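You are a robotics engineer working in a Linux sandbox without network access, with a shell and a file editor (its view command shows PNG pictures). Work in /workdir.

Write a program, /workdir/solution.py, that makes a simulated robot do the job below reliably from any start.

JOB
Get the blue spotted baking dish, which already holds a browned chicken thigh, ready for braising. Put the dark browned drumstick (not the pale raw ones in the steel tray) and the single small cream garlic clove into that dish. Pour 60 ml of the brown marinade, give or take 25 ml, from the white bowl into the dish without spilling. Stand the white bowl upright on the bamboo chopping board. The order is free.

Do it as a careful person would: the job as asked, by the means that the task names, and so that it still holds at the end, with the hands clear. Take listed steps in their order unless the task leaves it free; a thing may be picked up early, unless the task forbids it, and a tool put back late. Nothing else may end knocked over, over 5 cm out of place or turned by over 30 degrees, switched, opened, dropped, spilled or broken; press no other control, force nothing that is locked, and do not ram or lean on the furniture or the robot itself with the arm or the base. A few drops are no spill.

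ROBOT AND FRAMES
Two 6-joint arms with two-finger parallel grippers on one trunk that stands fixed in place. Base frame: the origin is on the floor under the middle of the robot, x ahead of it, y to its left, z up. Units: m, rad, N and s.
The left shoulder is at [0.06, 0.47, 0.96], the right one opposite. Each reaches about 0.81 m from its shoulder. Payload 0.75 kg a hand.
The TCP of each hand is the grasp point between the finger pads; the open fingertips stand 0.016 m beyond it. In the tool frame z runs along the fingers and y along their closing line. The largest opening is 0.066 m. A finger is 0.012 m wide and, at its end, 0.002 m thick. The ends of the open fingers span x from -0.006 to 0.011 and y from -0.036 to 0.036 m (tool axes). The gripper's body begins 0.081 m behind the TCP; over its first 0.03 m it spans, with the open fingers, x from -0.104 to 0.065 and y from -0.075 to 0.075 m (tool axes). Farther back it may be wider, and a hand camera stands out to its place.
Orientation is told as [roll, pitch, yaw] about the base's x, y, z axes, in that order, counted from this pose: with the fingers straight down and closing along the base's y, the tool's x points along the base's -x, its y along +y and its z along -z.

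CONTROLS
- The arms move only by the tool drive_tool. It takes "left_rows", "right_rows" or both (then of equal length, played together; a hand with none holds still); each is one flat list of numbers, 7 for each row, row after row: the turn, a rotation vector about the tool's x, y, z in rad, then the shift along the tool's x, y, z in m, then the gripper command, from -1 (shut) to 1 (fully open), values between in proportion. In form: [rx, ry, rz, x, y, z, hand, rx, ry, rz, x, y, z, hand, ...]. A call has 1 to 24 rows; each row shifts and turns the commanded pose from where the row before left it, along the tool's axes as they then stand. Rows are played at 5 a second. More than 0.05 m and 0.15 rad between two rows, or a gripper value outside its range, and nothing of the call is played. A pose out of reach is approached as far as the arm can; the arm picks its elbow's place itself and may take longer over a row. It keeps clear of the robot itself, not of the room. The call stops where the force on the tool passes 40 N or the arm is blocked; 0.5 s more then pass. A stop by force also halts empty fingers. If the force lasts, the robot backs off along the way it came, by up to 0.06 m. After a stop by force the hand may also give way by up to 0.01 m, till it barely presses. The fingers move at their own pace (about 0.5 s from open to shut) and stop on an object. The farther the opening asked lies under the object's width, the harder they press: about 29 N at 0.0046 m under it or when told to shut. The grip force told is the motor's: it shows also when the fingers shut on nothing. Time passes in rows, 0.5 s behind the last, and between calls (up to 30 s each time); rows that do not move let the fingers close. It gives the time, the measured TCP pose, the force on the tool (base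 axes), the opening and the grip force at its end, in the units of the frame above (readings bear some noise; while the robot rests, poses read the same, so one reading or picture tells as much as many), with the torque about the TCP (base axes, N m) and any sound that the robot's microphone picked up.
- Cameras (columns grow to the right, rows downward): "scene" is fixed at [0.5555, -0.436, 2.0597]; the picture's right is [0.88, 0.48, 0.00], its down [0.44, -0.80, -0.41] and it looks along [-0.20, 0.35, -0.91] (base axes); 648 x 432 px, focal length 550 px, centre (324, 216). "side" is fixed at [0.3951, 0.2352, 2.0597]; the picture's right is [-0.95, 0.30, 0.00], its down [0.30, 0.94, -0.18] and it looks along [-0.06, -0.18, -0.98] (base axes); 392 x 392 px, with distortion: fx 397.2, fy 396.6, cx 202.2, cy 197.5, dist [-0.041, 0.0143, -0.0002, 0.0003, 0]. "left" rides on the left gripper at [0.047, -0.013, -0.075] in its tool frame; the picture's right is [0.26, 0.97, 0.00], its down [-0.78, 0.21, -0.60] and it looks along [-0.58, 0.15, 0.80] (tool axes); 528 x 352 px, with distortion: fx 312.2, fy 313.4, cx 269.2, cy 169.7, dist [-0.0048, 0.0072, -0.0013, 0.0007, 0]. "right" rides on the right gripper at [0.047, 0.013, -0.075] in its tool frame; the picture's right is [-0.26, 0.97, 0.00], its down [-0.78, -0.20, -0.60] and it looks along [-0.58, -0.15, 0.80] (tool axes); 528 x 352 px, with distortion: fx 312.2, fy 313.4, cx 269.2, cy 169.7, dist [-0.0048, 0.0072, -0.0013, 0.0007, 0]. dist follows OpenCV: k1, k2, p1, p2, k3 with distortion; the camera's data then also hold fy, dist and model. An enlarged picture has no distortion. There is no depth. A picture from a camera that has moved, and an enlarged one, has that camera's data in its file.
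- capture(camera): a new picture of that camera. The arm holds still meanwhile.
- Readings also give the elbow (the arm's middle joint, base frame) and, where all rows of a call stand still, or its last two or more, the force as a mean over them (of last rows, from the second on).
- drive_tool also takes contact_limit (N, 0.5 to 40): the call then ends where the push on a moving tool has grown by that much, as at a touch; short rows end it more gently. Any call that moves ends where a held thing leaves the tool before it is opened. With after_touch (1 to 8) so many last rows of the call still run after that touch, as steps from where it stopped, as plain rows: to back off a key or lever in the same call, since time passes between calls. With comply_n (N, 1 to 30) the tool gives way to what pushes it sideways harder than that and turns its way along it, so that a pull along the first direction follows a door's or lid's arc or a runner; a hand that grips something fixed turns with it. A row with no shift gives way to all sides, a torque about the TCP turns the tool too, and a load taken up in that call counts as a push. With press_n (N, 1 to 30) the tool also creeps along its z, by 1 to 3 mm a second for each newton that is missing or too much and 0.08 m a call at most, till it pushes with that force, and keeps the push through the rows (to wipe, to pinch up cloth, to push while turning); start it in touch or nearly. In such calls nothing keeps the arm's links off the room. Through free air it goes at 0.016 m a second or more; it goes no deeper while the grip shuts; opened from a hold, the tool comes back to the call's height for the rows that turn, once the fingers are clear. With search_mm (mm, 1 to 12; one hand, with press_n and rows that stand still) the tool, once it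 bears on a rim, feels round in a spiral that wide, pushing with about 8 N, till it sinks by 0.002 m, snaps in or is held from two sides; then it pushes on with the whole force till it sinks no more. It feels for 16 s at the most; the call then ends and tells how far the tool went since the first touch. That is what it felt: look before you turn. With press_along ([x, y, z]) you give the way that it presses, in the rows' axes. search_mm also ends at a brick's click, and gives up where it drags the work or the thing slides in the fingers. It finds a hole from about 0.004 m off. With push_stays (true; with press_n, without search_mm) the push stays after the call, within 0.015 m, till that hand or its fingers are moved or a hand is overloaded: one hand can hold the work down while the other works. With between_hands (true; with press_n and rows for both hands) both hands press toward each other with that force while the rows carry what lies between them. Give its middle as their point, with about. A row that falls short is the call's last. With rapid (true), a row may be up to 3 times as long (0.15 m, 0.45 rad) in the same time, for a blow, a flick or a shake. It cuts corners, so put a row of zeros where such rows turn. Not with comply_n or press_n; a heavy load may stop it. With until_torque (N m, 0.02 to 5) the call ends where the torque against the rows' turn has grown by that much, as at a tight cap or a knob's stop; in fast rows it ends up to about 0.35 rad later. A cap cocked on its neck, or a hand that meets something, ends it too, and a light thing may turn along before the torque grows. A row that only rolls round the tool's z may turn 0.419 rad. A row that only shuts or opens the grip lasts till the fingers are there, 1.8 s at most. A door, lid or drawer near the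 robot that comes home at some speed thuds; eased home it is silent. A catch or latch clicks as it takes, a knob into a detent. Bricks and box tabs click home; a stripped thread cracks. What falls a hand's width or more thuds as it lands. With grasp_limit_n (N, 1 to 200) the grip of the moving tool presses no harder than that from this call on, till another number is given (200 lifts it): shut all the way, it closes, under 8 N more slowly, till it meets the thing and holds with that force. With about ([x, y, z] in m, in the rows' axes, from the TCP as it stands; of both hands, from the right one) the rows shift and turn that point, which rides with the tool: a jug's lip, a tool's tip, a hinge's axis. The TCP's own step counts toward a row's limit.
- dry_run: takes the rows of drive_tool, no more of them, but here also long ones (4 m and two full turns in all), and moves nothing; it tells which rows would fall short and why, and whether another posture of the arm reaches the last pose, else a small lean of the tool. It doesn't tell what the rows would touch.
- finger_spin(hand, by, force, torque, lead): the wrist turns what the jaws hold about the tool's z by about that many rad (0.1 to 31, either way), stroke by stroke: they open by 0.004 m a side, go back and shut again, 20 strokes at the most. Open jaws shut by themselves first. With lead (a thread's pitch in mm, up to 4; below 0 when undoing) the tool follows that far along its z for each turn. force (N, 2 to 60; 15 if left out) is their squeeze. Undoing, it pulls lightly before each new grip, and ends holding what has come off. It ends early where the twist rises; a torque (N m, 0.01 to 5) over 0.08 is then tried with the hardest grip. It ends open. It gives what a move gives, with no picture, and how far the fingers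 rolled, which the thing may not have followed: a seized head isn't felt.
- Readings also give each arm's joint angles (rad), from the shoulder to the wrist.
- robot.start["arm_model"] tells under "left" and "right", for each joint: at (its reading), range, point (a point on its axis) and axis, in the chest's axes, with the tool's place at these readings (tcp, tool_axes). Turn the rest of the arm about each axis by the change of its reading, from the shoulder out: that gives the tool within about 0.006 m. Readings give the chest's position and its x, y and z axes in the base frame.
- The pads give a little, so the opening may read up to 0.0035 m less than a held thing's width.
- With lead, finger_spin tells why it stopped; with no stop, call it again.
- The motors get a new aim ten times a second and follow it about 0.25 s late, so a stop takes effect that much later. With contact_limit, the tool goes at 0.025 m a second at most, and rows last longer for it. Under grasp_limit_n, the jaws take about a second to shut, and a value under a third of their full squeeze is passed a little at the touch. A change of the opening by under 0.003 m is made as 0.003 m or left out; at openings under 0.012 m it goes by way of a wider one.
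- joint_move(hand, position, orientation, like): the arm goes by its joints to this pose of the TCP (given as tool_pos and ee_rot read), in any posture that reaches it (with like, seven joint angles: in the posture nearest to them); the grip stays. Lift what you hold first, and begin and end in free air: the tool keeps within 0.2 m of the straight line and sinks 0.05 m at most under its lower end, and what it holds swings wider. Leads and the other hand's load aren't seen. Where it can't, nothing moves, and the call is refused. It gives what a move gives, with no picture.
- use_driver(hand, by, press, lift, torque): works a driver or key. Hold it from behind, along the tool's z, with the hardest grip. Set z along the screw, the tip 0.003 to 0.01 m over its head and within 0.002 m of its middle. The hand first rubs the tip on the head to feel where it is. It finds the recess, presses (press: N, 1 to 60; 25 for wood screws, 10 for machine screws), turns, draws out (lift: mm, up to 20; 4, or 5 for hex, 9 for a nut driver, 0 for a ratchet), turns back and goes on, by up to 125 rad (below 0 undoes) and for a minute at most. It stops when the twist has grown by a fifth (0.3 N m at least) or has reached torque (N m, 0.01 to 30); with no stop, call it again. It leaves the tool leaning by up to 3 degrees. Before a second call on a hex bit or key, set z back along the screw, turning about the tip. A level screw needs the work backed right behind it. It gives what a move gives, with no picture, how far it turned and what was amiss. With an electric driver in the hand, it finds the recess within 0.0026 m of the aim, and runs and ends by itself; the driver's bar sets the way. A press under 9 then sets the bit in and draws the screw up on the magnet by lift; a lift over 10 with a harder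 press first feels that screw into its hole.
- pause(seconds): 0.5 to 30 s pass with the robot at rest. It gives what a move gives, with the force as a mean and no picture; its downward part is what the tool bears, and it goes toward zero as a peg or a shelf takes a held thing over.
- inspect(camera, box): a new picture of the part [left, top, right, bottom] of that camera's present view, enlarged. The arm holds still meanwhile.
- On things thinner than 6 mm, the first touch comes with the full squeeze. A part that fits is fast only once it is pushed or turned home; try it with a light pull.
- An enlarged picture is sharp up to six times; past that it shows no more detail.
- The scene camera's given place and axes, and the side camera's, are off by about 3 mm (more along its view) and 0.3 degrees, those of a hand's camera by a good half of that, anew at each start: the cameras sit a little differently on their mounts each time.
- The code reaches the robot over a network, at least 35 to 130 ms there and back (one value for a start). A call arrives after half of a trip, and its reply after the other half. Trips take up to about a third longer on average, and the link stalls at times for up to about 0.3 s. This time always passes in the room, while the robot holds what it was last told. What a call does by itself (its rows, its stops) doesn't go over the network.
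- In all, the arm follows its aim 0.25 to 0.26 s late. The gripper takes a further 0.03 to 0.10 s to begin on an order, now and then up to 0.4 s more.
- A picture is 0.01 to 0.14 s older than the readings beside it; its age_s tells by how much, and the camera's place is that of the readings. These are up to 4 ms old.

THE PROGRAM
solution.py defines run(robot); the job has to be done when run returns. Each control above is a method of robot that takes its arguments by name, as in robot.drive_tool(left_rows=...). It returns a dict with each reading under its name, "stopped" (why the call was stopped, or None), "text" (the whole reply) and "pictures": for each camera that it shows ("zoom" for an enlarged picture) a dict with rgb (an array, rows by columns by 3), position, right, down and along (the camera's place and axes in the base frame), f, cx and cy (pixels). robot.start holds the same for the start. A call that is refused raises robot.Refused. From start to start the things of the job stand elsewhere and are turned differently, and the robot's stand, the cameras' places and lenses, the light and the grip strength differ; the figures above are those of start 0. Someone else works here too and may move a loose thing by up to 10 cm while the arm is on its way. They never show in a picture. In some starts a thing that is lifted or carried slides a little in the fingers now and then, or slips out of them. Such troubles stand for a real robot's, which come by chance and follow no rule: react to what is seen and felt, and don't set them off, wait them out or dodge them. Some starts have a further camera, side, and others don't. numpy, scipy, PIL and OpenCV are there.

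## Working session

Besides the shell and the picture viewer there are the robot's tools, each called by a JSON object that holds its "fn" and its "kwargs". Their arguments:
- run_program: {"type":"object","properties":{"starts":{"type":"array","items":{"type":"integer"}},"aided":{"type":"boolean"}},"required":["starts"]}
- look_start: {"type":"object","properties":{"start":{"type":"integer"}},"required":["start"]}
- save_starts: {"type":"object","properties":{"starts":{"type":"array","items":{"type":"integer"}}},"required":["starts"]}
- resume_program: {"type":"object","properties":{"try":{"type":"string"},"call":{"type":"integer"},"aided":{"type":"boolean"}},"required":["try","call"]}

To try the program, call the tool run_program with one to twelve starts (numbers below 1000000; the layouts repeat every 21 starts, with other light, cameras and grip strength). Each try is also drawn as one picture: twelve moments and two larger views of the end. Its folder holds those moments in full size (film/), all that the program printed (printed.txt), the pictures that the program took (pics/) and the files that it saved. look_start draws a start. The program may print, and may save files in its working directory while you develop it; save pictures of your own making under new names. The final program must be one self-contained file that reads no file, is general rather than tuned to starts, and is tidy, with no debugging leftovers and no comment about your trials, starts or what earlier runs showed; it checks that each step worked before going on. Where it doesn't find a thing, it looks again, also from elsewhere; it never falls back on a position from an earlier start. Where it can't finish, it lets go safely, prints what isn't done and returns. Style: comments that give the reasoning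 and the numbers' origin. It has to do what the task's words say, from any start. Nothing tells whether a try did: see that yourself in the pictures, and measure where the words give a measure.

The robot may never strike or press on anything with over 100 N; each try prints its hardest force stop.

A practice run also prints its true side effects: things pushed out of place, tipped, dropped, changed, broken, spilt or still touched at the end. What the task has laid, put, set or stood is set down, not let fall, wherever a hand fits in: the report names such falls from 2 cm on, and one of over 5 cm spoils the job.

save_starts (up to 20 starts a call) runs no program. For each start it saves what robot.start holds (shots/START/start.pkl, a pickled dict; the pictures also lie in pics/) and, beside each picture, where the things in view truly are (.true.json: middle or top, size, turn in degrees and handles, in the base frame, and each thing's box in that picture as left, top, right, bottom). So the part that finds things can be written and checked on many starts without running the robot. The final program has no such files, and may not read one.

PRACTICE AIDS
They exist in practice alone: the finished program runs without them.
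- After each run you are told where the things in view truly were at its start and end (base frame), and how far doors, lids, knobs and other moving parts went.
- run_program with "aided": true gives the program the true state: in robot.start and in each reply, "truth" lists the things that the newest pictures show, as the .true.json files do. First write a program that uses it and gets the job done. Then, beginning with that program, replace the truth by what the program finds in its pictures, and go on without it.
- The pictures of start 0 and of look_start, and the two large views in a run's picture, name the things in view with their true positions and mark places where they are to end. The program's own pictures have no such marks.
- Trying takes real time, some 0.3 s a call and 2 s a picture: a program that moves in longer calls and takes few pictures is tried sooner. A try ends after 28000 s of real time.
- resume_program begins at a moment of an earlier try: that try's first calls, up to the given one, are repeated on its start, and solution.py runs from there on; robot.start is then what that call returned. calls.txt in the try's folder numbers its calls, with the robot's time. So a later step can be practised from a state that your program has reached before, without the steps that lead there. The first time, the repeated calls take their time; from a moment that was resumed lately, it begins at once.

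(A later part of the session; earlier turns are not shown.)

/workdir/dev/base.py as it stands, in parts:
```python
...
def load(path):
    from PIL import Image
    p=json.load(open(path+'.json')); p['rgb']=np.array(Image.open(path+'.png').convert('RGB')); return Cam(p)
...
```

```bash
cd /workdir/dev; cat parts/4_job.py
```

```text
# ---------------------------------------------------------------- knowing where things are

class Kitchen:
    """The two arms, and what their cameras have found out."""

    def __init__(self, robot):
        self.robot = robot
        self.left, self.right = Arm(robot, "left"), Arm(robot, "right")
        self.fixed_cameras = [name for name in ("side", "scene") if name in robot.start["pictures"]]
        self.sightings = []
        self.board = None

    def other(self, arm):
        return self.right if arm is self.left else self.left

    # -- places to look from

    def go_to_view(self, arm, target, distance, elevation, sideways=0.0, azimuth=None, avoid=()):
        """Brings a hand camera to look at target, as nearly as asked as the arm can.

        The azimuth, from target to camera, counts from the arm's own shoulder unless
        it is given. The hand keeps clear of the other one, also at the poses in avoid.
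        """
        if azimuth is None:
            azimuth = azimuth_of(arm.shoulder - target)
        other = self.other(arm)
        taken = np.vstack([other.body(pose) for pose in [other.pose, *avoid]])
        options = sorted((lower + 0.6 * abs(aside) + 3 * farther, lower, aside, farther)
                         for lower in np.arange(0, elevation - 0.6, 0.1)
                         for aside in (0, -0.3, 0.3, -0.6, 0.6, -1.0, 1.0) for farther in (0, 0.05, 0.12))
        for _, lower, aside, farther in options:
            eye = target + (distance + farther) * heading(azimuth + sideways + aside, elevation - lower)
            if np.linalg.norm(eye - arm.shoulder) > 0.7 or eye[2] < TRAVEL_Z + 0.03:
                continue
            poses = [arm.view_pose(target, eye, roll) for roll in np.arange(0, 2 * np.pi, 0.3)]
            poses = [pose for pose in poses if arm.ease(pose) > 0 and apply(pose, HAND)[:, 2].min() > TRAVEL_Z
                     and np.linalg.norm(arm.body(pose)[:, None] - taken, axis=-1).min() > 0.11]
            if poses:
                # A straight forearm and an unspun hand leave the most room for what follows.
                try:
                    arm.swing(min(poses, key=lambda pose: np.abs(arm.posture_for(pose)[[3, 5]]).sum()))
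                    return True
                except self.robot.Refused:
                    continue
        return False

    def park(self, arm):
        """Hand open and drawn back in front of its own shoulder."""
        arm.swing(pose_of(FINGERS_DOWN, arm.shoulder + [0.24, 0, 0.2]))
        if arm.command < 1:
            arm.grip(FULL_OPENING)

    # -- dish and bowl

    def place(self, vessel):
        """The centre of a vessel's rim where it was last seen standing."""
        picture, _, centre, _ = next(s for s in reversed(self.sightings) if s[1] is vessel)
        return apply(picture.pose, centre)

    def look_at_rim(self, arm, vessel, centre, normal=UP):
        """Finds a rim at or near centre: in an enlarged picture, else in the whole view."""
        for target, half in ((centre, 0.06), (None, 0.25)):
            picture = arm.picture(target, vessel.radius + 0.045)
            rim = find_rim(picture, vessel, centre, normal, half)
            if rim:
                return picture, rim
        return picture, None

    def note(self, picture, vessel, rim):
        """Keeps the sight of a standing vessel, in the camera's frame, and refits the offsets."""
        local = np.linalg.inv(picture.pose)
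        self.sightings.append((picture, vessel, apply(local, rim.centre), local[:3, :3] @ rim.normal))
        self.calibrate()

    def sight(self, arm, vessel, guess=None):
        """Looks at a standing vessel from where the arm is; the picture if it was there."""
        guess = self.place(vessel) if guess is None else guess
        picture, rim = self.look_at_rim(arm, vessel, at_height(guess, vessel.rim_z))
        if rim and is_the_one(picture, vessel, rim):
            self.note(picture, vessel, rim)
            return picture
        return None

    def calibrate(self):
        """Fits the joint offsets so that all rims come out level, at their height and in one place.

        The arm's joints are off by about 0.8 degrees and the wrist's by 3; a sight is good
        to 3 mm and 0.7 degrees. The robust loss lets a vessel be moved between two sights.
        """
        usual = np.radians([0.8, 0.8, 0.8, 3, 3, 3] * 2)

        def misfits(x):
            self.left.offsets, self.right.offsets = (x * usual).reshape(2, 6)
            parts, before = [x], {}
            for picture, vessel, centre, normal in self.sightings:
                pose = picture.pose
                centre = apply(pose, centre)
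                parts += [[(centre[2] - vessel.rim_z) / 0.003], pose[:2, :3] @ normal / 0.012,
                          (centre - before.get(vessel, centre))[:2] / 0.003]
                before[vessel] = centre
            return np.concatenate(parts)

        start = np.r_[self.left.offsets, self.right.offsets] / usual
        start = least_squares(misfits, start, loss="soft_l1", f_scale=1.5, ftol=1e-3).x
        misfits(least_squares(misfits, start, loss="cauchy", f_scale=2.0, ftol=1e-3).x)

    def hints(self, arm, vessel):
        """Places worth a look: the last sight, what the fixed cameras show, then all along the counter."""
        if any(sighting[1] is vessel for sighting in self.sightings):
            yield self.place(vessel)
        ahead = np.array([0.45, 0.0, vessel.rim_z])
        for name in self.fixed_cameras:
            picture = Picture(self.robot.capture(camera=name)["pictures"][name])
            yield from rim_guesses(picture, vessel, ahead, 0.5, count=2)
        for inward in (0.2, 0.45, -0.05, 0.7):
            yield at_height(ahead, vessel.rim_z) + [0, arm.shoulder[1] * (1 - inward / 0.47), 0]

    def find(self, arm, vessel, distance=0.32):
        """Searches for a vessel and ends looking down on it; returns that picture."""
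        for hint in self.hints(arm, vessel):
            for _ in range(2):
                picture = self.go_to_view(arm, hint, distance, 1.45) and self.sight(arm, vessel, hint)
                if not picture:
                    break
                if apart(self.place(vessel), hint) < 0.05:
                    return picture
                hint = self.place(vessel)
        raise Trouble(f"the {vessel.name} is nowhere to be seen")

    def survey(self):
        """Finds the dish and the board, and looks from enough sides to fit both arms' offsets."""
        self.park(self.left)
        self.find(self.right, DISH)
        pictures = [self.right.picture()]
        for sideways in (-0.9, 0.9):
            if self.go_to_view(self.right, self.place(DISH), 0.33, 1.0, sideways) and self.sight(self.right, DISH):
                pictures.append(self.right.picture())
        tried = []
        for _ in range(5):
            self.board, corners = fit_board(pictures, self.place(DISH))
            corners = [corner for corner in corners if all(apart(corner, spot) > 0.05 for spot in tried)]
            if not corners:
                return
            tried.append(min(corners, key=lambda corner: apart(corner, self.right.shoulder)))
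            if self.go_to_view(self.right, 0.7 * tried[-1] + 0.3 * self.board[:3, 3], 0.36, 1.4):
                pictures.append(self.right.picture())

    # -- food

    def support(self, point):
        """The height of what lies under a point."""
        if apart(point, self.place(DISH)) < DISH_INSIDE:
            return DISH_FLOOR_Z
        return BOARD_Z if board_margin(self.board, point).min() > 0 else COUNTER_Z

    def loose_piece(self, picture, food, near, half):
        """The food outside the dish: on the board, or with a telling colour just beside it."""
        pieces = find_pieces(picture, food, at_height(near, self.support(near) + food.half_height), half)
        pieces = [piece for piece in pieces if apart(piece.grasp, self.place(DISH)) > DISH.radius
                  and board_margin(self.board, piece.grasp).min() > (-0.11 if piece.vivid else 0)]
        return max(pieces, default=None, key=lambda piece: (
            min(board_margin(self.board, piece.grasp).min(), 0), -apart(piece.grasp, near)))

    def food_hints(self, food, last):
        """Places worth a look: the last one, what the fixed cameras show, then all over the board."""
        if last is not None:
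            yield last
        for name in self.fixed_cameras:
            picture = Picture(self.robot.capture(camera=name)["pictures"][name])
            piece = self.loose_piece(picture, food, self.board[:3, 3], 0.33)
            if piece:
                yield piece.grasp
        spots = [apply(self.board, np.r_[BOARD_HALF * [x, y], 0]) for x in (-0.8, 0, 0.8) for y in (-0.6, 0.6)]
        yield from sorted(spots, key=lambda spot: apart(spot, self.right.shoulder))

    def find_food(self, food, last):
        """Searches for a food with the right hand's camera, and measures it from above."""
        for hint in self.food_hints(food, last):
            for _ in range(3):
                if not self.go_to_view(self.right, hint, 0.26, 1.5):
                    break
                piece = self.loose_piece(self.right.picture(), food, hint, 0.19)
                if not piece:
                    break
                if apart(piece.grasp, hint) < 0.04 and self.support(hint) == self.support(piece.grasp):
                    return piece
                hint = piece.grasp
        return None


# ---------------------------------------------------------------- food into the dish

def best_spots(view, room, piece, shoulder):
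    """Turns and places in the dish, first those that leave the piece and the fingers most room.

    A finger thickens to about 0.014 m where it passes the dish's wall or the meat.
    """
    outline = piece.outline - piece.grasp
    across = np.cross(UP, piece.axis)
    half_width = np.abs(outline[np.abs(outline @ piece.axis) < 0.01] @ across).max()
    fingers = [side * across * (half_width + 0.014) + along * piece.axis
               for side in (-1, 1) for along in (-0.01, 0.01)]
    footprint = np.vstack([outline, fingers, [np.zeros(3)]])
    spots = view.points[::2, ::2][room[::2, ::2] > 0]
    if not len(spots):
        raise Trouble("there is no room in the dish")
    options = []
    for yaw in np.arange(-1.6, 1.61, 0.1):
        clearance = view.lookup(room, spots[:, None] + footprint @ about_z(yaw).T).min(1)
        # Room beyond 0.012 m is worth little, and a turn of 1 rad costs as much as 0.004 m.
        # Farther than 0.58 m from the shoulder the hand has to lean.
        merit = (np.minimum(clearance, 0.012) + 0.1 * clearance - 0.004 * abs(yaw)
                 - 0.2 * np.maximum(apart(spots, shoulder) - 0.58, 0))
        options.append((merit.max(), yaw, spots[merit.argmax()]))
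    return [option[1:] for option in sorted(options, key=lambda option: -option[0])]


def carried(pose, food):
    """The pose raised to carrying height, with room over the dish for the food to tip in the fingers."""
    return pose_of(pose[:3, :3], at_height(pose[:3, 3], MEAT_TOP_Z + 0.025 + 1.5 * food.half_height))


def plan_transfer(arm, food, piece, support, spots):
    """The poses that take the piece and set it down: across its length, as upright as the reach allows."""
    leans = sorted(((along, aside) for along in np.arange(-0.56, 0.57, 0.07) for aside in (0, -0.12, 0.12, -0.25, 0.25)),
                   key=lambda lean: abs(lean[0]) + 3 * abs(lean[1]))
    for yaw, spot in spots:
        for along, aside in leans:
            for flip in (0, np.pi):
                rotation = (about_z(azimuth_of(piece.axis) + flip) @ about_y(-along)
                            @ turn([aside, 0, 0]) @ FINGERS_DOWN)
                # The fingertips must not go under the support by more than the soft joints give.
                tips = (np.array([[0, y, FINGERTIP] for y in (-0.025, 0.025)]) @ rotation.T)[:, 2].min()
                height = max(food.half_height - 0.002, -tips - 0.001)
                take = pose_of(rotation, at_height(piece.grasp, support + height))
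                put = pose_of(about_z(yaw) @ rotation, at_height(spot, DISH_FLOOR_Z + height + 0.002))
                if apply(put, HAND[:-2])[:, 2].min() > MEAT_TOP_Z and all(
                        arm.ease(pose) > 0.05 and arm.ease(carried(pose, food)) > -0.05 for pose in (take, put)):
                    return take, put
    raise Trouble(f"the {food.name} is out of reach")


def take_food(kitchen, food, piece, take):
    """Checks from close by that the piece still lies there, and grips it. True if it is held."""
    arm = kitchen.right
    # Back along the camera's line of sight, the piece shows between the fingers.
    close = take @ pose_of(np.eye(3), [0.035, 0, -0.085])
    close = shifted(close, UP * max(0, MEAT_TOP_Z + 0.012 - apply(close, HAND)[:, 2].min()))
    arm.swing(shifted(close, UP * max(0, TRAVEL_Z - apply(close, HAND)[:, 2].min())))
    arm.reach(close, within=0.003)
    again = kitchen.loose_piece(arm.picture(), food, piece.grasp, 0.1)
    print("close", again and again.grasp - piece.grasp)
    if not again or apart(again.grasp, piece.grasp) > 0.01 + 0.7 * food.half_height:
        return False
    # This look is slanted along the piece and may cut off its near end, so it is trusted only across.
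    across = unit(at_height(take[:3, 1], 0))
    take = shifted(take, across * ((again.grasp - piece.grasp) @ across))
    if food is GARLIC:
        arm.grip(0.04)
    arm.reach(take @ pose_of(np.eye(3), [0, 0, -food.half_height - 0.025]), speed=0.06)
    arm.glide(take, speed=0.03, free=False)
    print("at", arm.pose[:3, 3] - take[:3, 3])
    arm.grip(0)
    print("width", arm.width)
    return holds(arm, food)


def holds(arm, food):
    return arm.command < 0 and food.widths[0] < arm.width < food.widths[1]


def release(arm):
    """Opens by 5 mm a side, which clears the thing but not its neighbours, and draws back."""
    arm.grip(arm.width + 0.012)
    arm.glide(arm.pose @ pose_of(np.eye(3), [0, 0, -0.055]), speed=0.05)


def carry_food(kitchen, food, put, dish):
    """Carries what is held just over the rim and the meat, and sets it down."""
    arm = kitchen.right
    arm.glide(carried(arm.pose, food), speed=0.06)
    kitchen.left.picture(arm.pose[:3, 3], 0.13)
    for _ in range(3):
        if not holds(arm, food):
            return
        arm.reach(carried(put, food), within=0.004)
        moved = at_height(kitchen.place(DISH) - dish, 0) if kitchen.sight(kitchen.left, DISH) else np.zeros(3)
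        print("dish moved", moved, "width", arm.width)
        if np.linalg.norm(moved) < 0.008:
            break
        put, dish = shifted(put, moved), dish + moved
    if holds(arm, food):
        arm.glide(put, speed=0.04, free=False)
        print("put", put[:3, 3], arm.pose[:3, 3] - put[:3, 3], arm.width)
        release(arm)


def lies_in_dish(kitchen, food, picture, before):
    """Whether the dish shows the food: garlic by its colour, the drumstick by the room it takes."""
    dish = kitchen.place(DISH)
    if food is GARLIC:
        pieces = find_pieces(picture, food, at_height(dish, DISH_FLOOR_Z + food.half_height), 0.12)
        return any(apart(piece.grasp, dish) < DISH_INSIDE for piece in pieces)
    view, room = room_in_dish(picture, dish)
    return ((before > 0).sum() - (room > 0).sum()) * view.cell ** 2 > food.area / 2


def put_in_dish(kitchen, food):
    """Moves one food into the dish; whatever goes wrong, it looks anew and tries again."""
    arm, last = kitchen.right, None
    picture = kitchen.find(arm, DISH)
    _, before = room_in_dish(picture, kitchen.place(DISH))
    kitchen.go_to_view(kitchen.left, kitchen.place(DISH), 0.42, 0.9)
    for _ in range(6):
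        kitchen.sight(kitchen.left, DISH)
        dish = apply(picture.pose, next(s[2] for s in kitchen.sightings if s[0] is picture))
        piece = kitchen.find_food(food, last)
        if piece is None:
            raise Trouble(f"the {food.name} is nowhere to be seen")
        last = piece.grasp
        take, put = plan_transfer(arm, food, piece, kitchen.support(last),
                                  best_spots(*room_in_dish(picture, dish), piece, arm.shoulder))
        print(food.name, last, piece.axis, "take", arm.posture_for(take), "put", put[:3, 3] - dish, arm.posture_for(put))
        taken = False
        try:
            taken = take_food(kitchen, food, piece, take)
            if taken:
                carry_food(kitchen, food, put, dish)
        except Trouble as trouble:
            print(trouble)
        let_go_of_food(kitchen, food)
        if taken:
            picture = kitchen.find(arm, DISH)
            if lies_in_dish(kitchen, food, picture, before):
                return
    raise Trouble(f"the {food.name} could not be brought into the dish")


def let_go_of_food(kitchen, food):
    """Sets down what the right hand may still hold, and leaves it open and high."""
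    arm = kitchen.right
    if arm.command == -1 and holds(arm, food):
        tcp = arm.pose[:3, 3]
        height = kitchen.support(tcp) + max(food.half_height, FINGERTIP)
        arm.glide(shifted(arm.pose, UP * min(0, height - tcp[2])), speed=0.04, free=False)
    if arm.command == -1:
        release(arm)
    arm.rise()
    if arm.command < 1:
        arm.grip(FULL_OPENING)
```

```bash
cd /workdir/dev; cat parts/5_bowl.py; cat parts/dev_tail.py; cat exp1.py
```

```text
# ---------------------------------------------------------------- the bowl

def rim_grip():
    """The tool's pose on the bowl's rim, in a frame at the rim's centre with y toward the grip.

    The pads lie flat on the wall 13 degrees below the sphere's equator. The fingers lean
    55 degrees along the rim, which leaves the wrist the range that the pour needs.
    """
    below, lean = np.radians([13, 55])
    outward = np.array([0, np.cos(below), -np.sin(below)])
    along = turn(-lean * outward) @ [0, -np.sin(below), -np.cos(below)]
    return pose_of(np.c_[np.cross(outward, along), outward, along],
                   BOWL_CENTRE * UP + BOWL.radius * outward + 0.005 * along)


class Bowl:
    """The bowl in the left hand, watched by the right hand's camera."""

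    # The way out of the grip, in the bowl's frame: up, and back along the fingers.
    WAY_OUT = np.array([-0.5, 0.22, 0.97])
    # Height of the rim's centre over the dish: tilted, the foot hangs 0.08 m lower.
    POUR_Z = MEAT_TOP_Z + 0.08 + 0.012
    # This far over the board, the foot clears the dish's rim.
    HOVER = DISH.rim_z - BOARD_Z + 0.014

    def __init__(self, kitchen):
        self.kitchen, self.arm, self.eye = kitchen, kitchen.left, kitchen.right
        self.in_hand = np.linalg.inv(rim_grip())
        self.held = False
        self.origin = None
        self.poured = 0.0

    @property
    def pose(self):
        return self.arm.pose @ self.in_hand

    def tool_for(self, pose):
        return pose @ np.linalg.inv(self.in_hand)

    def level(self, centre=None):
        """The bowl's present pose made level, at another place if that is given."""
        pose = self.pose
        return pose_of(align(pose[:3, 2], UP) @ pose[:3, :3], pose[:3, 3] if centre is None else centre)

    def move(self, pose, speed=0.08, rate=0.25, free=True):
        self.arm.glide(self.tool_for(pose), speed, rate, self.in_hand[:3, 3], free)

    def look(self):
        """Sees how the bowl really hangs in the fingers; gives the picture and the rim, or None."""
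        pose = self.pose
        picture, rim = self.kitchen.look_at_rim(self.eye, BOWL, pose[:3, 3], pose[:3, 2])
        if rim is None:
            print("   bowl not seen")
            return None
        print("   bowl", rim.centre, np.degrees(rim.normal[:2]).round(1), round(rim.quality, 2), "off", rim.centre - pose[:3, 3], np.degrees(angle_between(pose[:3, 2], rim.normal)).round(1), "w", self.arm.width, "V", measure_volume(picture, rim))
        return picture, rim

    def correct(self):
        """Takes over what a look shows. True if the bowl was seen."""
        seen = self.look()
        if seen:
            pose, rim = self.pose, seen[1]
            true = pose_of(align(pose[:3, 2], rim.normal) @ pose[:3, :3], rim.centre)
            self.in_hand = np.linalg.inv(self.arm.pose) @ true
        return bool(seen)

    def bring_to(self, pose, within=0.005):
        """Moves the bowl to a pose, by sight. True if it is seen there."""
        for _ in range(4):
            self.move(pose)
            if not self.correct():
                return False
            if np.linalg.norm(self.pose[:3, 3] - pose[:3, 3]) < within \
                    and angle_between(self.pose[:3, 2], pose[:3, 2]) < 8 * within:
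                break
        return True

    def volume(self):
        for _ in range(2):
            seen = self.look()
            volume = measure_volume(*seen) if seen else None
            if volume is not None:
                return volume
        return None

    def easiest_yaw(self, centre, lifts):
        """The turn about the upright at which the arm holds the bowl best, at these heights over centre."""
        ahead = azimuth_of(centre - self.arm.shoulder)

        def merit(yaw):
            ease = min(self.arm.ease(self.tool_for(pose_of(about_z(yaw), centre + lift * UP))) for lift in lifts)
            return min(ease, 0.25) - 0.1 * abs(yaw - ahead)

        return max(ahead + np.arange(-0.9, 0.91, 0.1), key=merit)

    # -- taking it

    def take(self):
        """Pinches the rim and lifts the bowl a little; looks anew if it has moved or isn't held."""
        kitchen, arm = self.kitchen, self.arm
        kitchen.park(self.eye)
        for attempt in range(5):
            kitchen.find(arm, BOWL, 0.28)
            for sideways in (-0.9, 0.9) if attempt == 0 else ():
                if kitchen.go_to_view(arm, kitchen.place(BOWL), 0.28, 1.0, sideways):
                    kitchen.sight(arm, BOWL)
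            try:
                if self.try_to_take():
                    return
            except Trouble as trouble:
                print(trouble)
            self.let_go()
            kitchen.park(self.eye)
        raise Trouble("the bowl could not be taken")

    def try_to_take(self):
        kitchen, arm = self.kitchen, self.arm
        self.in_hand = np.linalg.inv(rim_grip())
        centre = at_height(kitchen.place(BOWL), BOWL.rim_z)
        yaw = about_z(self.easiest_yaw(centre, (0, 0.16)))

        def hand_at(out):
            return shifted(self.tool_for(pose_of(yaw, centre)), yaw @ self.WAY_OUT * out)

        high = shifted(hand_at(0.04), 0.1 * UP)
        arm.swing(high)
        arm.grip(0.05)
        kitchen.go_to_view(self.eye, centre, 0.34, 0.95, avoid=[hand_at(0)])
        # The fingers stop 0.02 m over the rim for a last look at it.
        for out in (0.14, 0.04):
            if out < 0.1:
                arm.reach(hand_at(out))
            if not kitchen.sight(self.eye, BOWL) or apart(kitchen.place(BOWL), centre) > 0.015:
                return False
            print("bowl offset", kitchen.place(BOWL) - centre)
        arm.reach(hand_at(0), within=0.002, speed=0.03)
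        arm.grip(0)
        print("pinch", arm.width)
        # The wall is 0.004 m thick, and its curve adds to the reading.
        if not 0.002 < arm.width < 0.016:
            return False
        self.held, self.origin = True, pose_of(yaw, centre)
        self.correct()
        self.move(shifted(self.origin, 0.025 * UP), speed=0.02)
        seen = self.correct()
        if seen and self.pose[2, 3] > BOWL.rim_z + 0.008 and angle_between(self.pose[:3, 2], UP) < 0.4:
            return True
        self.lower_onto(self.origin)
        return False

    # -- pouring

    def plan_pour(self, dish, steepest):
        """A function from tilt to the bowl's pose over the dish, and the way that it pours.

        The marinade clings to the outer wall and falls from under the bowl's middle,
        so that goes over the middle of the dish and not the lip.
        """
        def plan(yaw, lip):
            way = heading(yaw + lip)
            centre = at_height(dish - 0.012 * way, self.POUR_Z)
            return lambda tilt: pose_of(turn(np.cross(UP, way) * tilt) @ about_z(yaw), centre)

        def merit(option):
            tools = [self.tool_for(plan(*option)(tilt)) for tilt in np.linspace(0, steepest, 4)]
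            clearance = min(apply(tool, HAND)[:, 2].min() for tool in tools) - MEAT_TOP_Z
            return min(min(map(self.arm.ease, tools)), 0.3, 10 * clearance) - 0.1 * abs(option[1] + 2.27)

        # A lip 130 degrees round from the fingers' way is well off them and faces the watching arm.
        ahead = azimuth_of(dish - self.arm.shoulder)
        best = max(((yaw, lip) for yaw in ahead + np.arange(-0.2, 1.21, 0.1)
                    for lip in (-2.27, -2.0, -2.5, -1.75)), key=merit)
        print("pour plan", best[0] - ahead, best[1], merit(best))
        if merit(best) < -0.1:
            raise Trouble("the dish is out of reach for pouring")
        return plan(*best), sum(best)

    def go_over_dish(self):
        """Sets up the camera and carries the level bowl over the dish; gives the pour's poses."""
        kitchen = self.kitchen
        self.move(self.level())
        for _ in range(4):
            dish = kitchen.place(DISH)
            tilted, way = self.plan_pour(dish, 1.1)
            # From in front of the lip the camera sees the marinade's edge at every tilt.
            kitchen.go_to_view(self.eye, tilted(0)[:3, 3] - 0.04 * UP, 0.32, 0.9, azimuth=way + 0.25,
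                               avoid=[self.tool_for(tilted(tilt)) for tilt in (0, 0.5, 1.0)])
            if not kitchen.sight(self.eye, DISH):
                kitchen.find(self.eye, DISH)
            elif apart(kitchen.place(DISH), dish) < 0.01:
                self.move(self.level(at_height(self.pose[:3, 3], self.POUR_Z)), speed=0.05)
                if self.bring_to(tilted(0)):
                    kitchen.sight(self.eye, DISH)
                    if apart(kitchen.place(DISH), dish) < 0.01:
                        return tilted
        raise Trouble("the bowl could not be brought over the dish")

    def pour_some(self, tilted, start, amount):
        """Tilts on in small steps till amount has left the bowl, and tilts back.

        A degree of tilt is worth about 8 ml, and the flow lags it by some seconds.
        """
        tilt = brimming_tilt(start) - 0.08
        steepest = brimming_tilt(max(start - amount - POUR_TOLERANCE, 0)) + 0.12
        try:
            if not self.bring_to(tilted(tilt)):
                return
            # Tilted, the surface reads a little lower than at rest, so like is compared with like.
            before = now = self.volume()
            flow = 0.0
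            while now is not None and before - now + 0.7 * flow < amount - 4 and tilt < steepest:
                if flow < 5:
                    tilt += 0.025
                    self.move(tilted(tilt))
                else:
                    self.arm.wait(0.6)
                last, now = now, self.volume()
                flow = 0.0 if now is None else max(last - now, 0.0)
                print("tilt", np.degrees(tilt).round(1), now and before - now)
            self.move(tilted(tilt - 0.25), rate=0.6)
        finally:
            self.move(tilted(0))
            # The last drops fall while the bowl is still over the dish.
            self.arm.wait(2.5)

    def pour(self):
        """Pours, measures what is left in the level bowl, and adds more if it was too little."""
        full = None
        for _ in range(4):
            tilted = self.go_over_dish()
            self.arm.wait(1.0)
            start = self.volume()
            if start is None:
                continue
            full = full or start
            self.poured = full - start
            if self.poured < POUR_ML - POUR_TOLERANCE / 2:
                self.pour_some(tilted, start, POUR_ML - self.poured)
                self.bring_to(tilted(0))
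                left = self.volume()
                self.poured = self.poured if left is None else full - left
            print("poured", self.poured, "of", full)
            if self.poured >= POUR_ML - POUR_TOLERANCE / 2:
                break
        if abs(self.poured - POUR_ML) > POUR_TOLERANCE:
            raise Trouble(f"{self.poured:.0f} ml were seen to leave the bowl")

    # -- standing it on the board

    def plan_stand(self):
        """The pose on the board, within reach, that keeps the bowl farthest from the dish and the edges.

        The foot must stay inside the groove, 0.03 m from the short edges; behind the long
        edges there are tall things, so there the whole bowl stays over the board.
        """
        board, dish = self.kitchen.board, self.kitchen.place(DISH)
        grid = np.stack(np.meshgrid(*(np.arange(-half, half, 0.004) for half in BOARD_HALF), [BOWL_HEIGHT]), -1)
        spots = apply(board, grid.reshape(-1, 3))
        # At the height of the dish's rim the bowl's radius is 0.068 m.
        room = np.minimum((board_margin(board, spots) - [BOWL_FOOT + 0.03, BOWL_OUTSIDE]).min(1),
                          apart(spots, dish) - (DISH.radius + DISH.edge + 0.068))
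        room[apart(spots, self.arm.shoulder) > 0.74] = -1
        for index in np.argsort(-room)[:300:3]:
            pose = pose_of(about_z(self.easiest_yaw(spots[index], (0, self.HOVER))), spots[index])
            if room[index] > -0.004 and all(
                    self.arm.ease(self.tool_for(shifted(pose, lift * UP))) > 0 for lift in (0, self.HOVER)):
                print("stand", spots[index] - dish, room[index], azimuth_of(pose[:3, 0]), self.arm.posture_for(self.tool_for(pose)))
                return pose
        raise Trouble("there is no room for the bowl on the board")

    def stand_on_board(self):
        kitchen = self.kitchen
        self.move(self.level(at_height(self.pose[:3, 3], self.POUR_Z)), speed=0.05)
        stand = self.plan_stand()
        self.move(shifted(stand, self.HOVER * UP))
        dish = kitchen.place(DISH)
        kitchen.sight(self.eye, DISH)
        if apart(kitchen.place(DISH), dish) > 0.005:
            stand = self.plan_stand()
        kitchen.go_to_view(self.eye, stand[:3, 3] + 0.01 * UP, 0.32, 1.1, avoid=[self.tool_for(stand)])
        self.bring_to(shifted(stand, self.HOVER * UP))
        self.bring_to(shifted(stand, 0.015 * UP), within=0.003)
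        self.lower_onto(stand)
        self.let_go()
        _, rim = kitchen.look_at_rim(self.eye, BOWL, stand[:3, 3])
        print("stood", rim, stand[:3, 3])
        if not rim or angle_between(rim.normal, UP) > 0.1 or abs(rim.centre[2] - stand[2, 3]) > 0.01 \
                or board_margin(kitchen.board, rim.centre).min() < BOWL_FOOT:
            raise Trouble("the bowl is not seen standing upright on the board")

    def lower_onto(self, pose):
        """Sets the bowl down. The soft arm is sent 4 mm too deep, and deeper while the bowl still sinks."""
        height = np.inf
        for deeper in (0.004, 0.008, 0.012, 0.016):
            self.move(shifted(pose, -deeper * UP), speed=0.02, free=False)
            seen = self.look()
            if not seen or seen[1].centre[2] > height - 0.0012:
                break
            height = seen[1].centre[2]
        self.held = False

    def let_go(self):
        """Opens the fingers and draws them off the rim."""
        arm = self.arm
        if apply(arm.pose, HAND)[:, 2].min() < MEAT_TOP_Z + 0.03:
            arm.grip(0.04)
            arm.glide(shifted(arm.pose, self.level()[:3, :3] @ self.WAY_OUT * 0.05), speed=0.04)
        arm.rise()
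        arm.grip(FULL_OPENING)


def run(robot):
    kitchen = Kitchen(robot)
    kitchen.survey()
    print("board", kitchen.board[:3, 3] - kitchen.place(DISH), azimuth_of(kitchen.board[:3, 0]), kitchen.place(DISH))
    put_in_dish(kitchen, DRUMSTICK)
    put_in_dish(kitchen, GARLIC)
    bowl = Bowl(kitchen)
    bowl.take()
    bowl.pour()
    bowl.stand_on_board()
    kitchen.park(kitchen.left)
    kitchen.find(kitchen.right, DISH)
    kitchen.park(kitchen.right)


# ======== development only
import sys as _sys, pickle as _pickle, time as _time, traceback as _tb
np.set_printoptions(precision=4, suppress=True, linewidth=200)
_run = run
class _Spy:
    def __init__(s, robot):
        s._r = robot; s.start = robot.start; s.Refused = robot.Refused; s.log = []; s.t = 0
    def __getattr__(s, name):
        f = getattr(s._r, name)
        def call(**k):
            try: r = f(**k)
            except s._r.Refused as e:
                s.log.append((name, k, str(e))); print('   REFUSED', name, e); raise
            s.log.append((name, k, r)); s.t = r.get('time', s.t)
            if r.get('stopped'): print('   STOPPED', len(s.log), r['stopped'], r.get('left_contact_force'), r.get('right_contact_force'))
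            elif 'sound' in r.get('text', '') or 'heard' in r.get('text', ''): print('   SOUND', len(s.log), [l for l in r['text'].split('\n') if 'sound' in l or 'heard' in l])
            return r
        return call
_note = Kitchen.note
def _note2(self, picture, vessel, rim):
    _note(self, picture, vessel, rim); p, _, c, n = self.sightings[-1]
    print(f'   #{len(getattr(self.robot,"log",[]))} sight {picture.arm.side} {vessel.name} q{rim.quality:.2f} raw', rim.centre, np.degrees(rim.normal[:2]).round(1), 'fit', apply(p.pose, c), np.degrees(p.pose[:2, :3] @ n).round(1), 'off', np.degrees(picture.arm.offsets).round(1))
Kitchen.note = _note2
def run(robot):
    out = _sys.stdout; _sys.stdout = open('log.txt', 'w', buffering=1); spy = _Spy(robot); t0 = _time.process_time()
    try: _run(spy)
    except BaseException: _tb.print_exc(file=_sys.stdout); print('CRASH', file=out)
    finally:
        print('calls', len(spy.log), 'time', spy.t, 'cpu', _time.process_time() - t0)
        _pickle.dump((dict(robot.start), [(n, k, r if isinstance(r, str) else dict(r)) for n, k, r in spy.log]), open('rec.pkl', 'wb')); _sys.stdout = out

GR=[(55,13,.005,0),(35,17,.002,-.008),(45,16,.001,-.012),(35,17,.006,-.008),(40,20,-.002,-.008),(25,17,.001,-.006)]
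def mk(lean,below,s,t):
    lean,below=np.radians([lean,below])
    o=np.array([0,np.cos(below),-np.sin(below)]); a=turn(-lean*o)@[0,-np.sin(below),-np.cos(below)]; x=np.cross(o,a)
    return pose_of(np.c_[x,o,a],BOWL_CENTRE*UP+BOWL.radius*o+s*a+t*x)
def run(robot):
    kitchen=Kitchen(robot); arm,eye=kitchen.left,kitchen.right
    kitchen.park(arm); kitchen.find(eye,DISH)
    for sw in(-.9,.9): kitchen.go_to_view(eye,kitchen.place(DISH),.33,1.,sw) and kitchen.sight(eye,DISH)
    kitchen.park(eye); kitchen.find(arm,BOWL,.28)
    for sw in(-.9,.9): kitchen.go_to_view(arm,kitchen.place(BOWL),.28,1.,sw) and kitchen.sight(arm,BOWL)
    for n,g in enumerate(GR[1:]+GR[:1]):
        G=mk(*g); b=Bowl(kitchen); b.in_hand=np.linalg.inv(G)
        def show(tag):
            P=b.pose; pic,rim=kitchen.look_at_rim(eye,BOWL,P[:3,3],P[:3,2])
            if not rim: print('  ',tag,'not seen',arm.width); return
            true=pose_of(align(P[:3,2],rim.normal)@P[:3,:3],rim.centre); b.in_hand=np.linalg.inv(arm.pose)@true
            N=G@b.in_hand; tip=apply(np.linalg.inv(b.in_hand),[[0,0,.016]])[0]
            print('  ',tag,'q%.2f'%rim.quality,'w',arm.width,'c',(N[:3,3]*1e3).round(1),'tilt',np.degrees(np.arcsin(N[:2,2])).round(1),'tip depth %.1f'%(-1e3*tip[2]),'z %.4f'%rim.centre[2],'world',np.degrees(rim.normal[:2]).round(1),'V',round(measure_volume(pic,rim) or 0))
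        if n: kitchen.sight(eye,BOWL)
        c=at_height(kitchen.place(BOWL),BOWL.rim_z); yaw=about_z(b.easiest_yaw(c,(0,.16)))
        out=unit(-G[:3,2]+UP)
        at=lambda o: shifted(b.tool_for(pose_of(yaw,c)),yaw@out*o)
        arm.swing(shifted(at(.05),.1*UP)); arm.grip(.05)
        if n==0: kitchen.go_to_view(eye,c+.03*UP,.34,.95,avoid=[at(0)]); kitchen.sight(eye,BOWL)
        arm.reach(at(.055)); arm.reach(at(0),within=.002,speed=.03); print('GRIP',g); show('open ')
        arm.grip(0); print('   force',robot.log[-1][2]['left_finger_force']); show('shut '); O=b.level(c)
        b.move(shifted(O,.025*UP),speed=.02); show('lift ')
        b.move(shifted(O,.025*UP)); b.move(shifted(O,.08*UP),speed=.05); show('high ')
        for d in([0,-.06,0],[0,0,0],[.05,0,0],[0,0,0]): b.move(shifted(O,.08*UP+d),speed=.08)
        show('moved')
        H=shifted(O,.08*UP); way=O[:3,:3]@heading(-2.3)
        b.move(turned(H,turn(np.cross(UP,way)*.3),H[:3,3])); arm.wait(2); show('tilt '); b.move(H); arm.wait(2); show('back ')
        b.move(shifted(O,.015*UP),speed=.04); show('low  '); b.move(shifted(O,.015*UP)); b.move(shifted(O,-.004*UP),speed=.02,free=False); show('down ')
        arm.grip(.04); show('free '); arm.glide(shifted(arm.pose,yaw@out*.055),speed=.04); arm.rise()
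```

```bash
cd /workdir/dev; ls; cat g2.py; cat t14.py; cat replay.py; cat mont.py; ls ../runs ../shots | head -80
```

```text
D.pkl
__pycache__
base.py
build.sh
calib.py
clean.py
col.py
ed.py
exp1.py
exp2.py
exp3.py
feas.py
fitd.py
g1.py
g2.py
m0.png
m1.png
m2.png
m3.png
mask.py
mont.py
montage.py
montage2.py
parts
replay.py
t1.py
t10.py
t11.py
t12.py
t13.py
t14.py
t2.py
t3.py
t4.py
t5.py
t6.py
t7.py
t8.py
t9.py
trace.py
v.png
v2.png
vis.py
from g1 import *
for lean,b,s,t in ((25,17,-.001,-.006),(35,17,0,-.008),(40,17,0,-.010),(45,16,0,-.012),(55,13,.005,0)):
    G=grip(np.radians(lean),np.radians(b),s,t); Gi=G
    print(lean,np.round(gap(G),4))
    def best(centre,lifts):
        ah=m.azimuth_of(centre-L.shoulder)
        o=[(min(L.ease(m.pose_of(m.about_z(y),centre+l*m.UP)@G) for l in lifts),y) for y in ah+np.arange(-1,1.51,.05)]
        e,y=max(o,key=lambda x:min(x[0],.3)-.01*abs(x[1]-ah)); return '%.2f yaw %.2f %s'%(e,y-ah,L.posture_for(m.pose_of(m.about_z(y),centre)@G).round(2))
    for c in ((.354,.308),(.5,.363),(.414,.412)): print('  take',c,best(np.r_[c,.968],(0,.12)))
    for d in ((.4,0),(.45,-.05),(.45,-.1)):
        print('  stand',d,best(np.r_[np.add(d,(.15,.13)),.986],(0,.06)))
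        ah=m.azimuth_of(np.r_[d,0]-L.shoulder); c=np.r_[d,1.06]-.02*m.heading(ah); o=[]
        for y in ah+np.arange(-.5,1.5,.1):
            for lip in (-1.6,-1.9,-2.2,-2.5,-2.8):
                way=m.heading(y+lip); T=[m.pose_of(m.turn(np.cross(m.UP,way)*tl)@m.about_z(y),c)@G for tl in(0,.35,.7,1.05)]
                o.append((min(min(map(L.ease,T)),10*(min(m.apply(x,m.HAND)[:,2].min() for x in T)-m.MEAT_TOP_Z)),y-ah,lip,L.posture_for(T[0]).round(2),L.posture_for(T[-1]).round(2)))
        print('  pour',d,'%.2f yaw %.1f lip %.1f %s %s'%max(o,key=lambda x:x[0]))
from replay import *
run=sys.argv[1]; a,b=int(sys.argv[2]),int(sys.argv[3]); m=module(f'/workdir/runs/{run}/solution.py'); r=Replay(run)
f=m.Arm.follow; sw=m.Arm.swing; out=sys.stdout
def follow(self,poses,free=True):
    q=self.angles; L=self.lags.copy(); f(self,poses,free); w=self.posture_for(poses[-1])-self.offsets
    if a<=r.i<=b: print(r.i,free,'move',((w-q)*1e3).round(0),'lags',(L[:,1:3].T*1e3).round(0).tolist(),'got',((self.angles-self.aim)*1e3).round(0),'err',((self.angles-w)*1e3).round(0),((self.pose-poses[-1])[:3,3]*1e3).round(1),file=out)
m.Arm.follow=follow; sys.stdout=open('/dev/null','w')
try: m._run(r)
except End: pass
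import sys,pickle,json,glob,os
import numpy as np
np.set_printoptions(precision=4,suppress=True,linewidth=200)
class Refused(Exception): pass
class End(BaseException): pass
class Replay:
    Refused=Refused
    def __init__(s,run):
        s.start,s.rec=pickle.load(open(f'/workdir/runs/{run}/rec.pkl','rb')); s.i=0; s.log=[]
    def __getattr__(s,name):
        def call(**k):
            if s.i>=len(s.rec) or s.rec[s.i][0]!=name: raise End(f'diverged at {s.i}')
            r=s.rec[s.i][2]; s.i+=1; s.log.append(0)
            if isinstance(r,str): raise Refused(r)
            return r
        return call
def module(path='/workdir/dev/clean.py'):
    import types; m=types.ModuleType('m'); exec(compile(open(path).read(),path,'exec'),m.__dict__); return m
def pictures(m,run):
    """kitchen + all hand pictures of a run, by call number"""
    r=Replay(run); k=m.Kitchen(r); P={}
    for i,(n,kw,rep) in enumerate(r.rec):
        if n in('capture','inspect') and not isinstance(rep,str):
            cam=kw['camera']; d=rep['pictures']['zoom' if n=='inspect' else cam]
            P[i+1]=m.Picture(d,getattr(k,cam,None) if cam in('left','right') else None)
    return k,P
import sys, numpy as np, cv2
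from PIL import Image
# usage: mont.py out cols scale files...
out,cols,scale=sys.argv[1],int(sys.argv[2]),float(sys.argv[3])
fs=sys.argv[4:]
ims=[]
for f in fs:
    im=np.array(Image.open(f).convert('RGB'))
    im=cv2.resize(im,None,fx=scale,fy=scale,interpolation=cv2.INTER_AREA if scale<1 else cv2.INTER_CUBIC)
    cv2.putText(im,f.split('/')[-1][:-4],(3,14),0,0.45,(255,255,0),1)
    ims.append(im)
rows=[]
for r in range(0,len(ims),cols):
    g=ims[r:r+cols];H=max(i.shape[0] for i in g)
    rows.append(np.hstack([np.pad(i,((0,H-i.shape[0]),(0,0),(0,0))) for i in g]))
W=max(r.shape[1] for r in rows)
Image.fromarray(np.vstack([np.pad(r,((0,0),(0,W-r.shape[1]),(0,0))) for r in rows])).save(out)
../runs:
003_start5
004_start5
005_start3
005_start5
006_start10
007_start18
007_start5
008_start4
009_start0
009_start8
010_start0
010_start4
011_start0
011_start10
011_start8
012_start0
012_start8
013_start4
013_start8
014_start18
014_start8
015_start10
015_start8

../shots:
0
1
10
11
12
13
14
15
16
17
18
19
2
20
21
22
23
24
25
26
27
28
29
3
30
31
32
33
34
35
36
37
38
39
4
5
6
7
8
9
```

```bash
cd /workdir/dev; cat g1.py; ls ../shots/0 ../shots/0/pics; python3 - <<'E'
import json,glob
f=sorted(glob.glob('/workdir/shots/0/**/*.true.json',recursive=True))
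print(f)
d=json.load(open([x for x in f if 'scene' in x][0])); print(json.dumps(d)[:3000])
E
```

```text
from replay import *
from scipy.optimize import minimize
m=module(); r=Replay('010_start0'); k=m.Kitchen(r); L=k.left
zs=np.linspace(.016,-.046,125); face=np.array([[s*(.006+(.016-z)*.40),0,z] for z in zs for s in(-1,1)])
def grip(lean,below,s,t):
    o=np.array([0,np.cos(below),-np.sin(below)]); a=m.turn(-lean*o)@[0,-np.sin(below),-np.cos(below)]; x=np.cross(o,a)
    return m.pose_of(np.c_[x,o,a],m.BOWL_CENTRE*m.UP+m.BOWL.radius*o+s*a+t*x)
def gap(G):
    o=G[:3,1]; c=m.BOWL_CENTRE*m.UP; P=m.apply(G,face)-c; lat=P-np.outer(P@o,o); rho=np.linalg.norm(lat,axis=1)
    h=np.sqrt(np.maximum(m.BOWL_INSIDE**2-rho**2,0)); w=(lat+np.outer(h,o)+c)[:,2]
    if not (w<-.002).any(): return 1,0,0,0
    inner=h[w<-.0005].min()
    H=np.sqrt(np.maximum(m.BOWL_OUTSIDE**2-rho**2,0)); W=(lat+np.outer(H,o)+c)[:,2]
    tl=m.apply(np.linalg.inv(G),c+o*m.BOWL.radius); inside=abs(tl[0])<.006+(.016-tl[2])*.4 and tl[2]<.016
    outer=m.BOWL_OUTSIDE if inside else H[W<0].max(); oc=(c+o*outer) if inside else (lat+np.outer(H,o)+c)[np.argmax(np.where(W<0,H,0))]
    return outer-inner,(outer+inner)/2,-oc[2],-w.min()
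if __name__=='__main__':
  for lean in (30,35,40,45,55):
    for D in (.022,.027,.032):
        best=None
        for b in np.radians(np.arange(8,26,1.)):
          for t in np.arange(-.02,.005,.002):
            ss=np.arange(-.015,.02,.001); d=[gap(grip(np.radians(lean),b,s,t))[3] for s in ss[::17]]; s=np.interp(D,d,ss[::17])
            g=gap(grip(np.radians(lean),b,s,t))
            if abs(g[3]-D)<.001 and (best is None or g[0]<best[0][0]): best=(g,np.degrees(b),s,t)
        g,b,s,t=best; G=grip(np.radians(lean),np.radians(b),s,t); W=G[:3,3]-.2*G[:3,2]
        print(lean,D,'gap %.4f mid %.4f lever %.4f'%g[:3],'below %.0f s %.4f t %.4f'%(b,s,t),'wrist h %.3f z %.3f'%(np.hypot(*W[:2]),W[2]),'body z %.3f'%m.apply(G,m.HAND[:-2])[:,2].min())
  print(gap(grip(np.radians(55),np.radians(13),.005,0)))
../shots/0:
pics
start.pkl

../shots/0/pics:
000_left.json
000_left.png
000_left.true.json
000_right.json
000_right.png
000_right.true.json
000_scene.json
000_scene.png
000_scene.true.json
000_side.json
000_side.png
000_side.true.json
['/workdir/shots/0/pics/000_left.true.json', '/workdir/shots/0/pics/000_right.true.json', '/workdir/shots/0/pics/000_scene.true.json', '/workdir/shots/0/pics/000_side.true.json']
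{"time_s": 0.0, "things": [{"name": "browned chicken drumstick", "centre": [0.58, -0.191, 0.94], "size": [0.101, 0.123, 0.044], "yaw": -90.0, "tilt": 0, "foot_top_z": [0.918, 0.962], "box": [360, 334, 428, 365]}, {"name": "spotted baking dish", "centre": [0.45, 0.0, 0.939], "size": [0.284, 0.244, 0.041], "yaw": -105.0, "tilt": 0, "foot_top_z": [0.918, 0.959], "handles": [[0.416, -0.132, 0.946], [0.484, 0.132, 0.946]], "box": [324, 189, 437, 297]}, {"name": "garlic clove", "centre": [0.42, -0.2, 0.924], "size": [0.033, 0.014, 0.013], "yaw": -90.0, "tilt": 2, "foot_top_z": [0.918, 0.931], "box": [320, 309, 329, 324]}, {"name": "marinade bowl", "centre": [0.407, 0.343, 0.934], "size": [0.15, 0.148, 0.068], "yaw": 171.0, "tilt": 0, "foot_top_z": [0.9, 0.968], "box": [398, 85, 461, 142]}, {"name": "chopping board", "top": [0.51, -0.03, 0.918], "size": [0.4, 0.3], "yaw": -90.0}, {"name": "kitchen scale tare button", "centre": [0.384, -0.695, 0.919], "handles": [[0.384, -0.695, 0.921]], "moves": "slides", "axis": [0.0, 0.0, -1.0], "now": -0.0, "shut_open": [0.0, 0.002]}, {"name": "browned chicken thigh", "centre": [0.434, 0.039, 0.946], "size": [0.117, 0.105, 0.043], "yaw": -90.0, "tilt": 0, "foot_top_z": [0.925, 0.967], "box": [360, 197, 410, 245]}, {"name": "mug", "centre": [0.42, -0.83, 0.947], "size": [0.116, 0.078, 0.095], "yaw": -60.0, "tilt": 0, "foot_top_z": [0.9, 0.995], "handles": [[0.447, -0.877, 0.955]]}, {"name": "kitchen scale", "centre": [0.47, -0.64, 0.909], "size": [0.17, 0.22, 0.018], "yaw": -90.0, "tilt": 0, "foot_top_z": [0.9, 0.918]}, {"name": "rice cup", "centre": [0.4, -0.46, 0.926], "size": [0.165, 0.078, 0.052], "yaw": -90.0, "tilt": 0, "foot_top_z": [0.9, 0.952], "handles": [[0.4, -0.509, 0.95]], "box": [237, 385, 279, 432]}, {"name": "bamboo chopping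 board", "centre": [0.515, -0.032, 0.914], "size": [0.46, 0.372, 0.029], "yaw": -92.0, "tilt": 0, "foot_top_z": [0.9, 0.928], "box": [270, 154, 521, 414]}, {"name": "mug", "centre": [0.43, -0.96, 0.947], "size": [0.116, 0.078, 0.095], "yaw": -150.0, "tilt": 0, "foot_top_z": [0.9, 0.995], "handles": [[0.383, -0.987, 0.955]]}]}
```

View /workdir/start0/pics/000_scene.png

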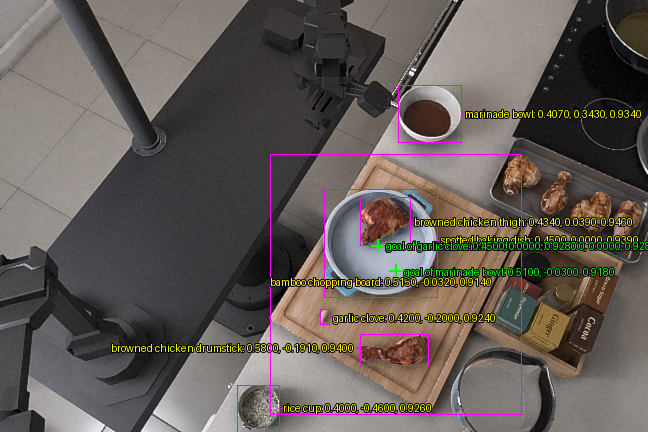

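```bash
cd /workdir/dev; cat > lay.py <<'E'
import json,glob,numpy as np
def layout(s):
    T={}
    for f in sorted(glob.glob(f'/workdir/shots/{s}/pics/*.true.json')):
        for t in json.load(open(f))['things']: T.setdefault(t['name'],t)
    return T
if __name__=='__main__':
  for s in range(21):
    T=layout(s); d=T['spotted baking dish']; g=lambda n:T.get(n,{}).get('centre',[0,0])[:2]
    h=np.array(d['handles'][0])-d['centre']
    print(s,'dish',d['centre'][:2],'h%.0f'%(np.degrees(np.arctan2(h[1],h[0]))%180),'board',np.round(np.subtract(g('bamboo chopping board'),d['centre'][:2]),3),T['bamboo chopping board']['yaw'],'bowl',g('marinade bowl'),'drum',g('browned chicken drumstick'),T.get('browned chicken drumstick',{}).get('yaw'),'garlic',g('garlic clove'),'thigh',np.round(np.subtract(g('browned chicken thigh'),d['centre'][:2]),3))
E
python3 lay.py
```

```text
0 dish [0.45, 0.0] h76 board [ 0.065 -0.032] -92.0 bowl [0.407, 0.343] drum [0.58, -0.191] -90.0 garlic [0.42, -0.2] thigh [-0.016  0.039]Traceback (most recent call last):
  File "/workdir/dev/lay.py", line 11, in <module>
    print(s,'dish',d['centre'][:2],'h%.0f'%(np.degrees(np.arctan2(h[1],h[0]))%180),'board',np.round(np.subtract(g('bamboo chopping board'),d['centre'][:2]),3),T['bamboo chopping board']['yaw'],'bowl',g('marinade bowl'),'drum',g('browned chicken drumstick'),T.get('browned chicken drumstick',{}).get('yaw'),'garlic',g('garlic clove'),'thigh',np.round(np.subtract(g('browned chicken thigh'),d['centre'][:2]),3))
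                                                                                                                                                               ~^^^^^^^^^^^^^^^^^^^^^^^^^
KeyError: 'bamboo chopping board'
```

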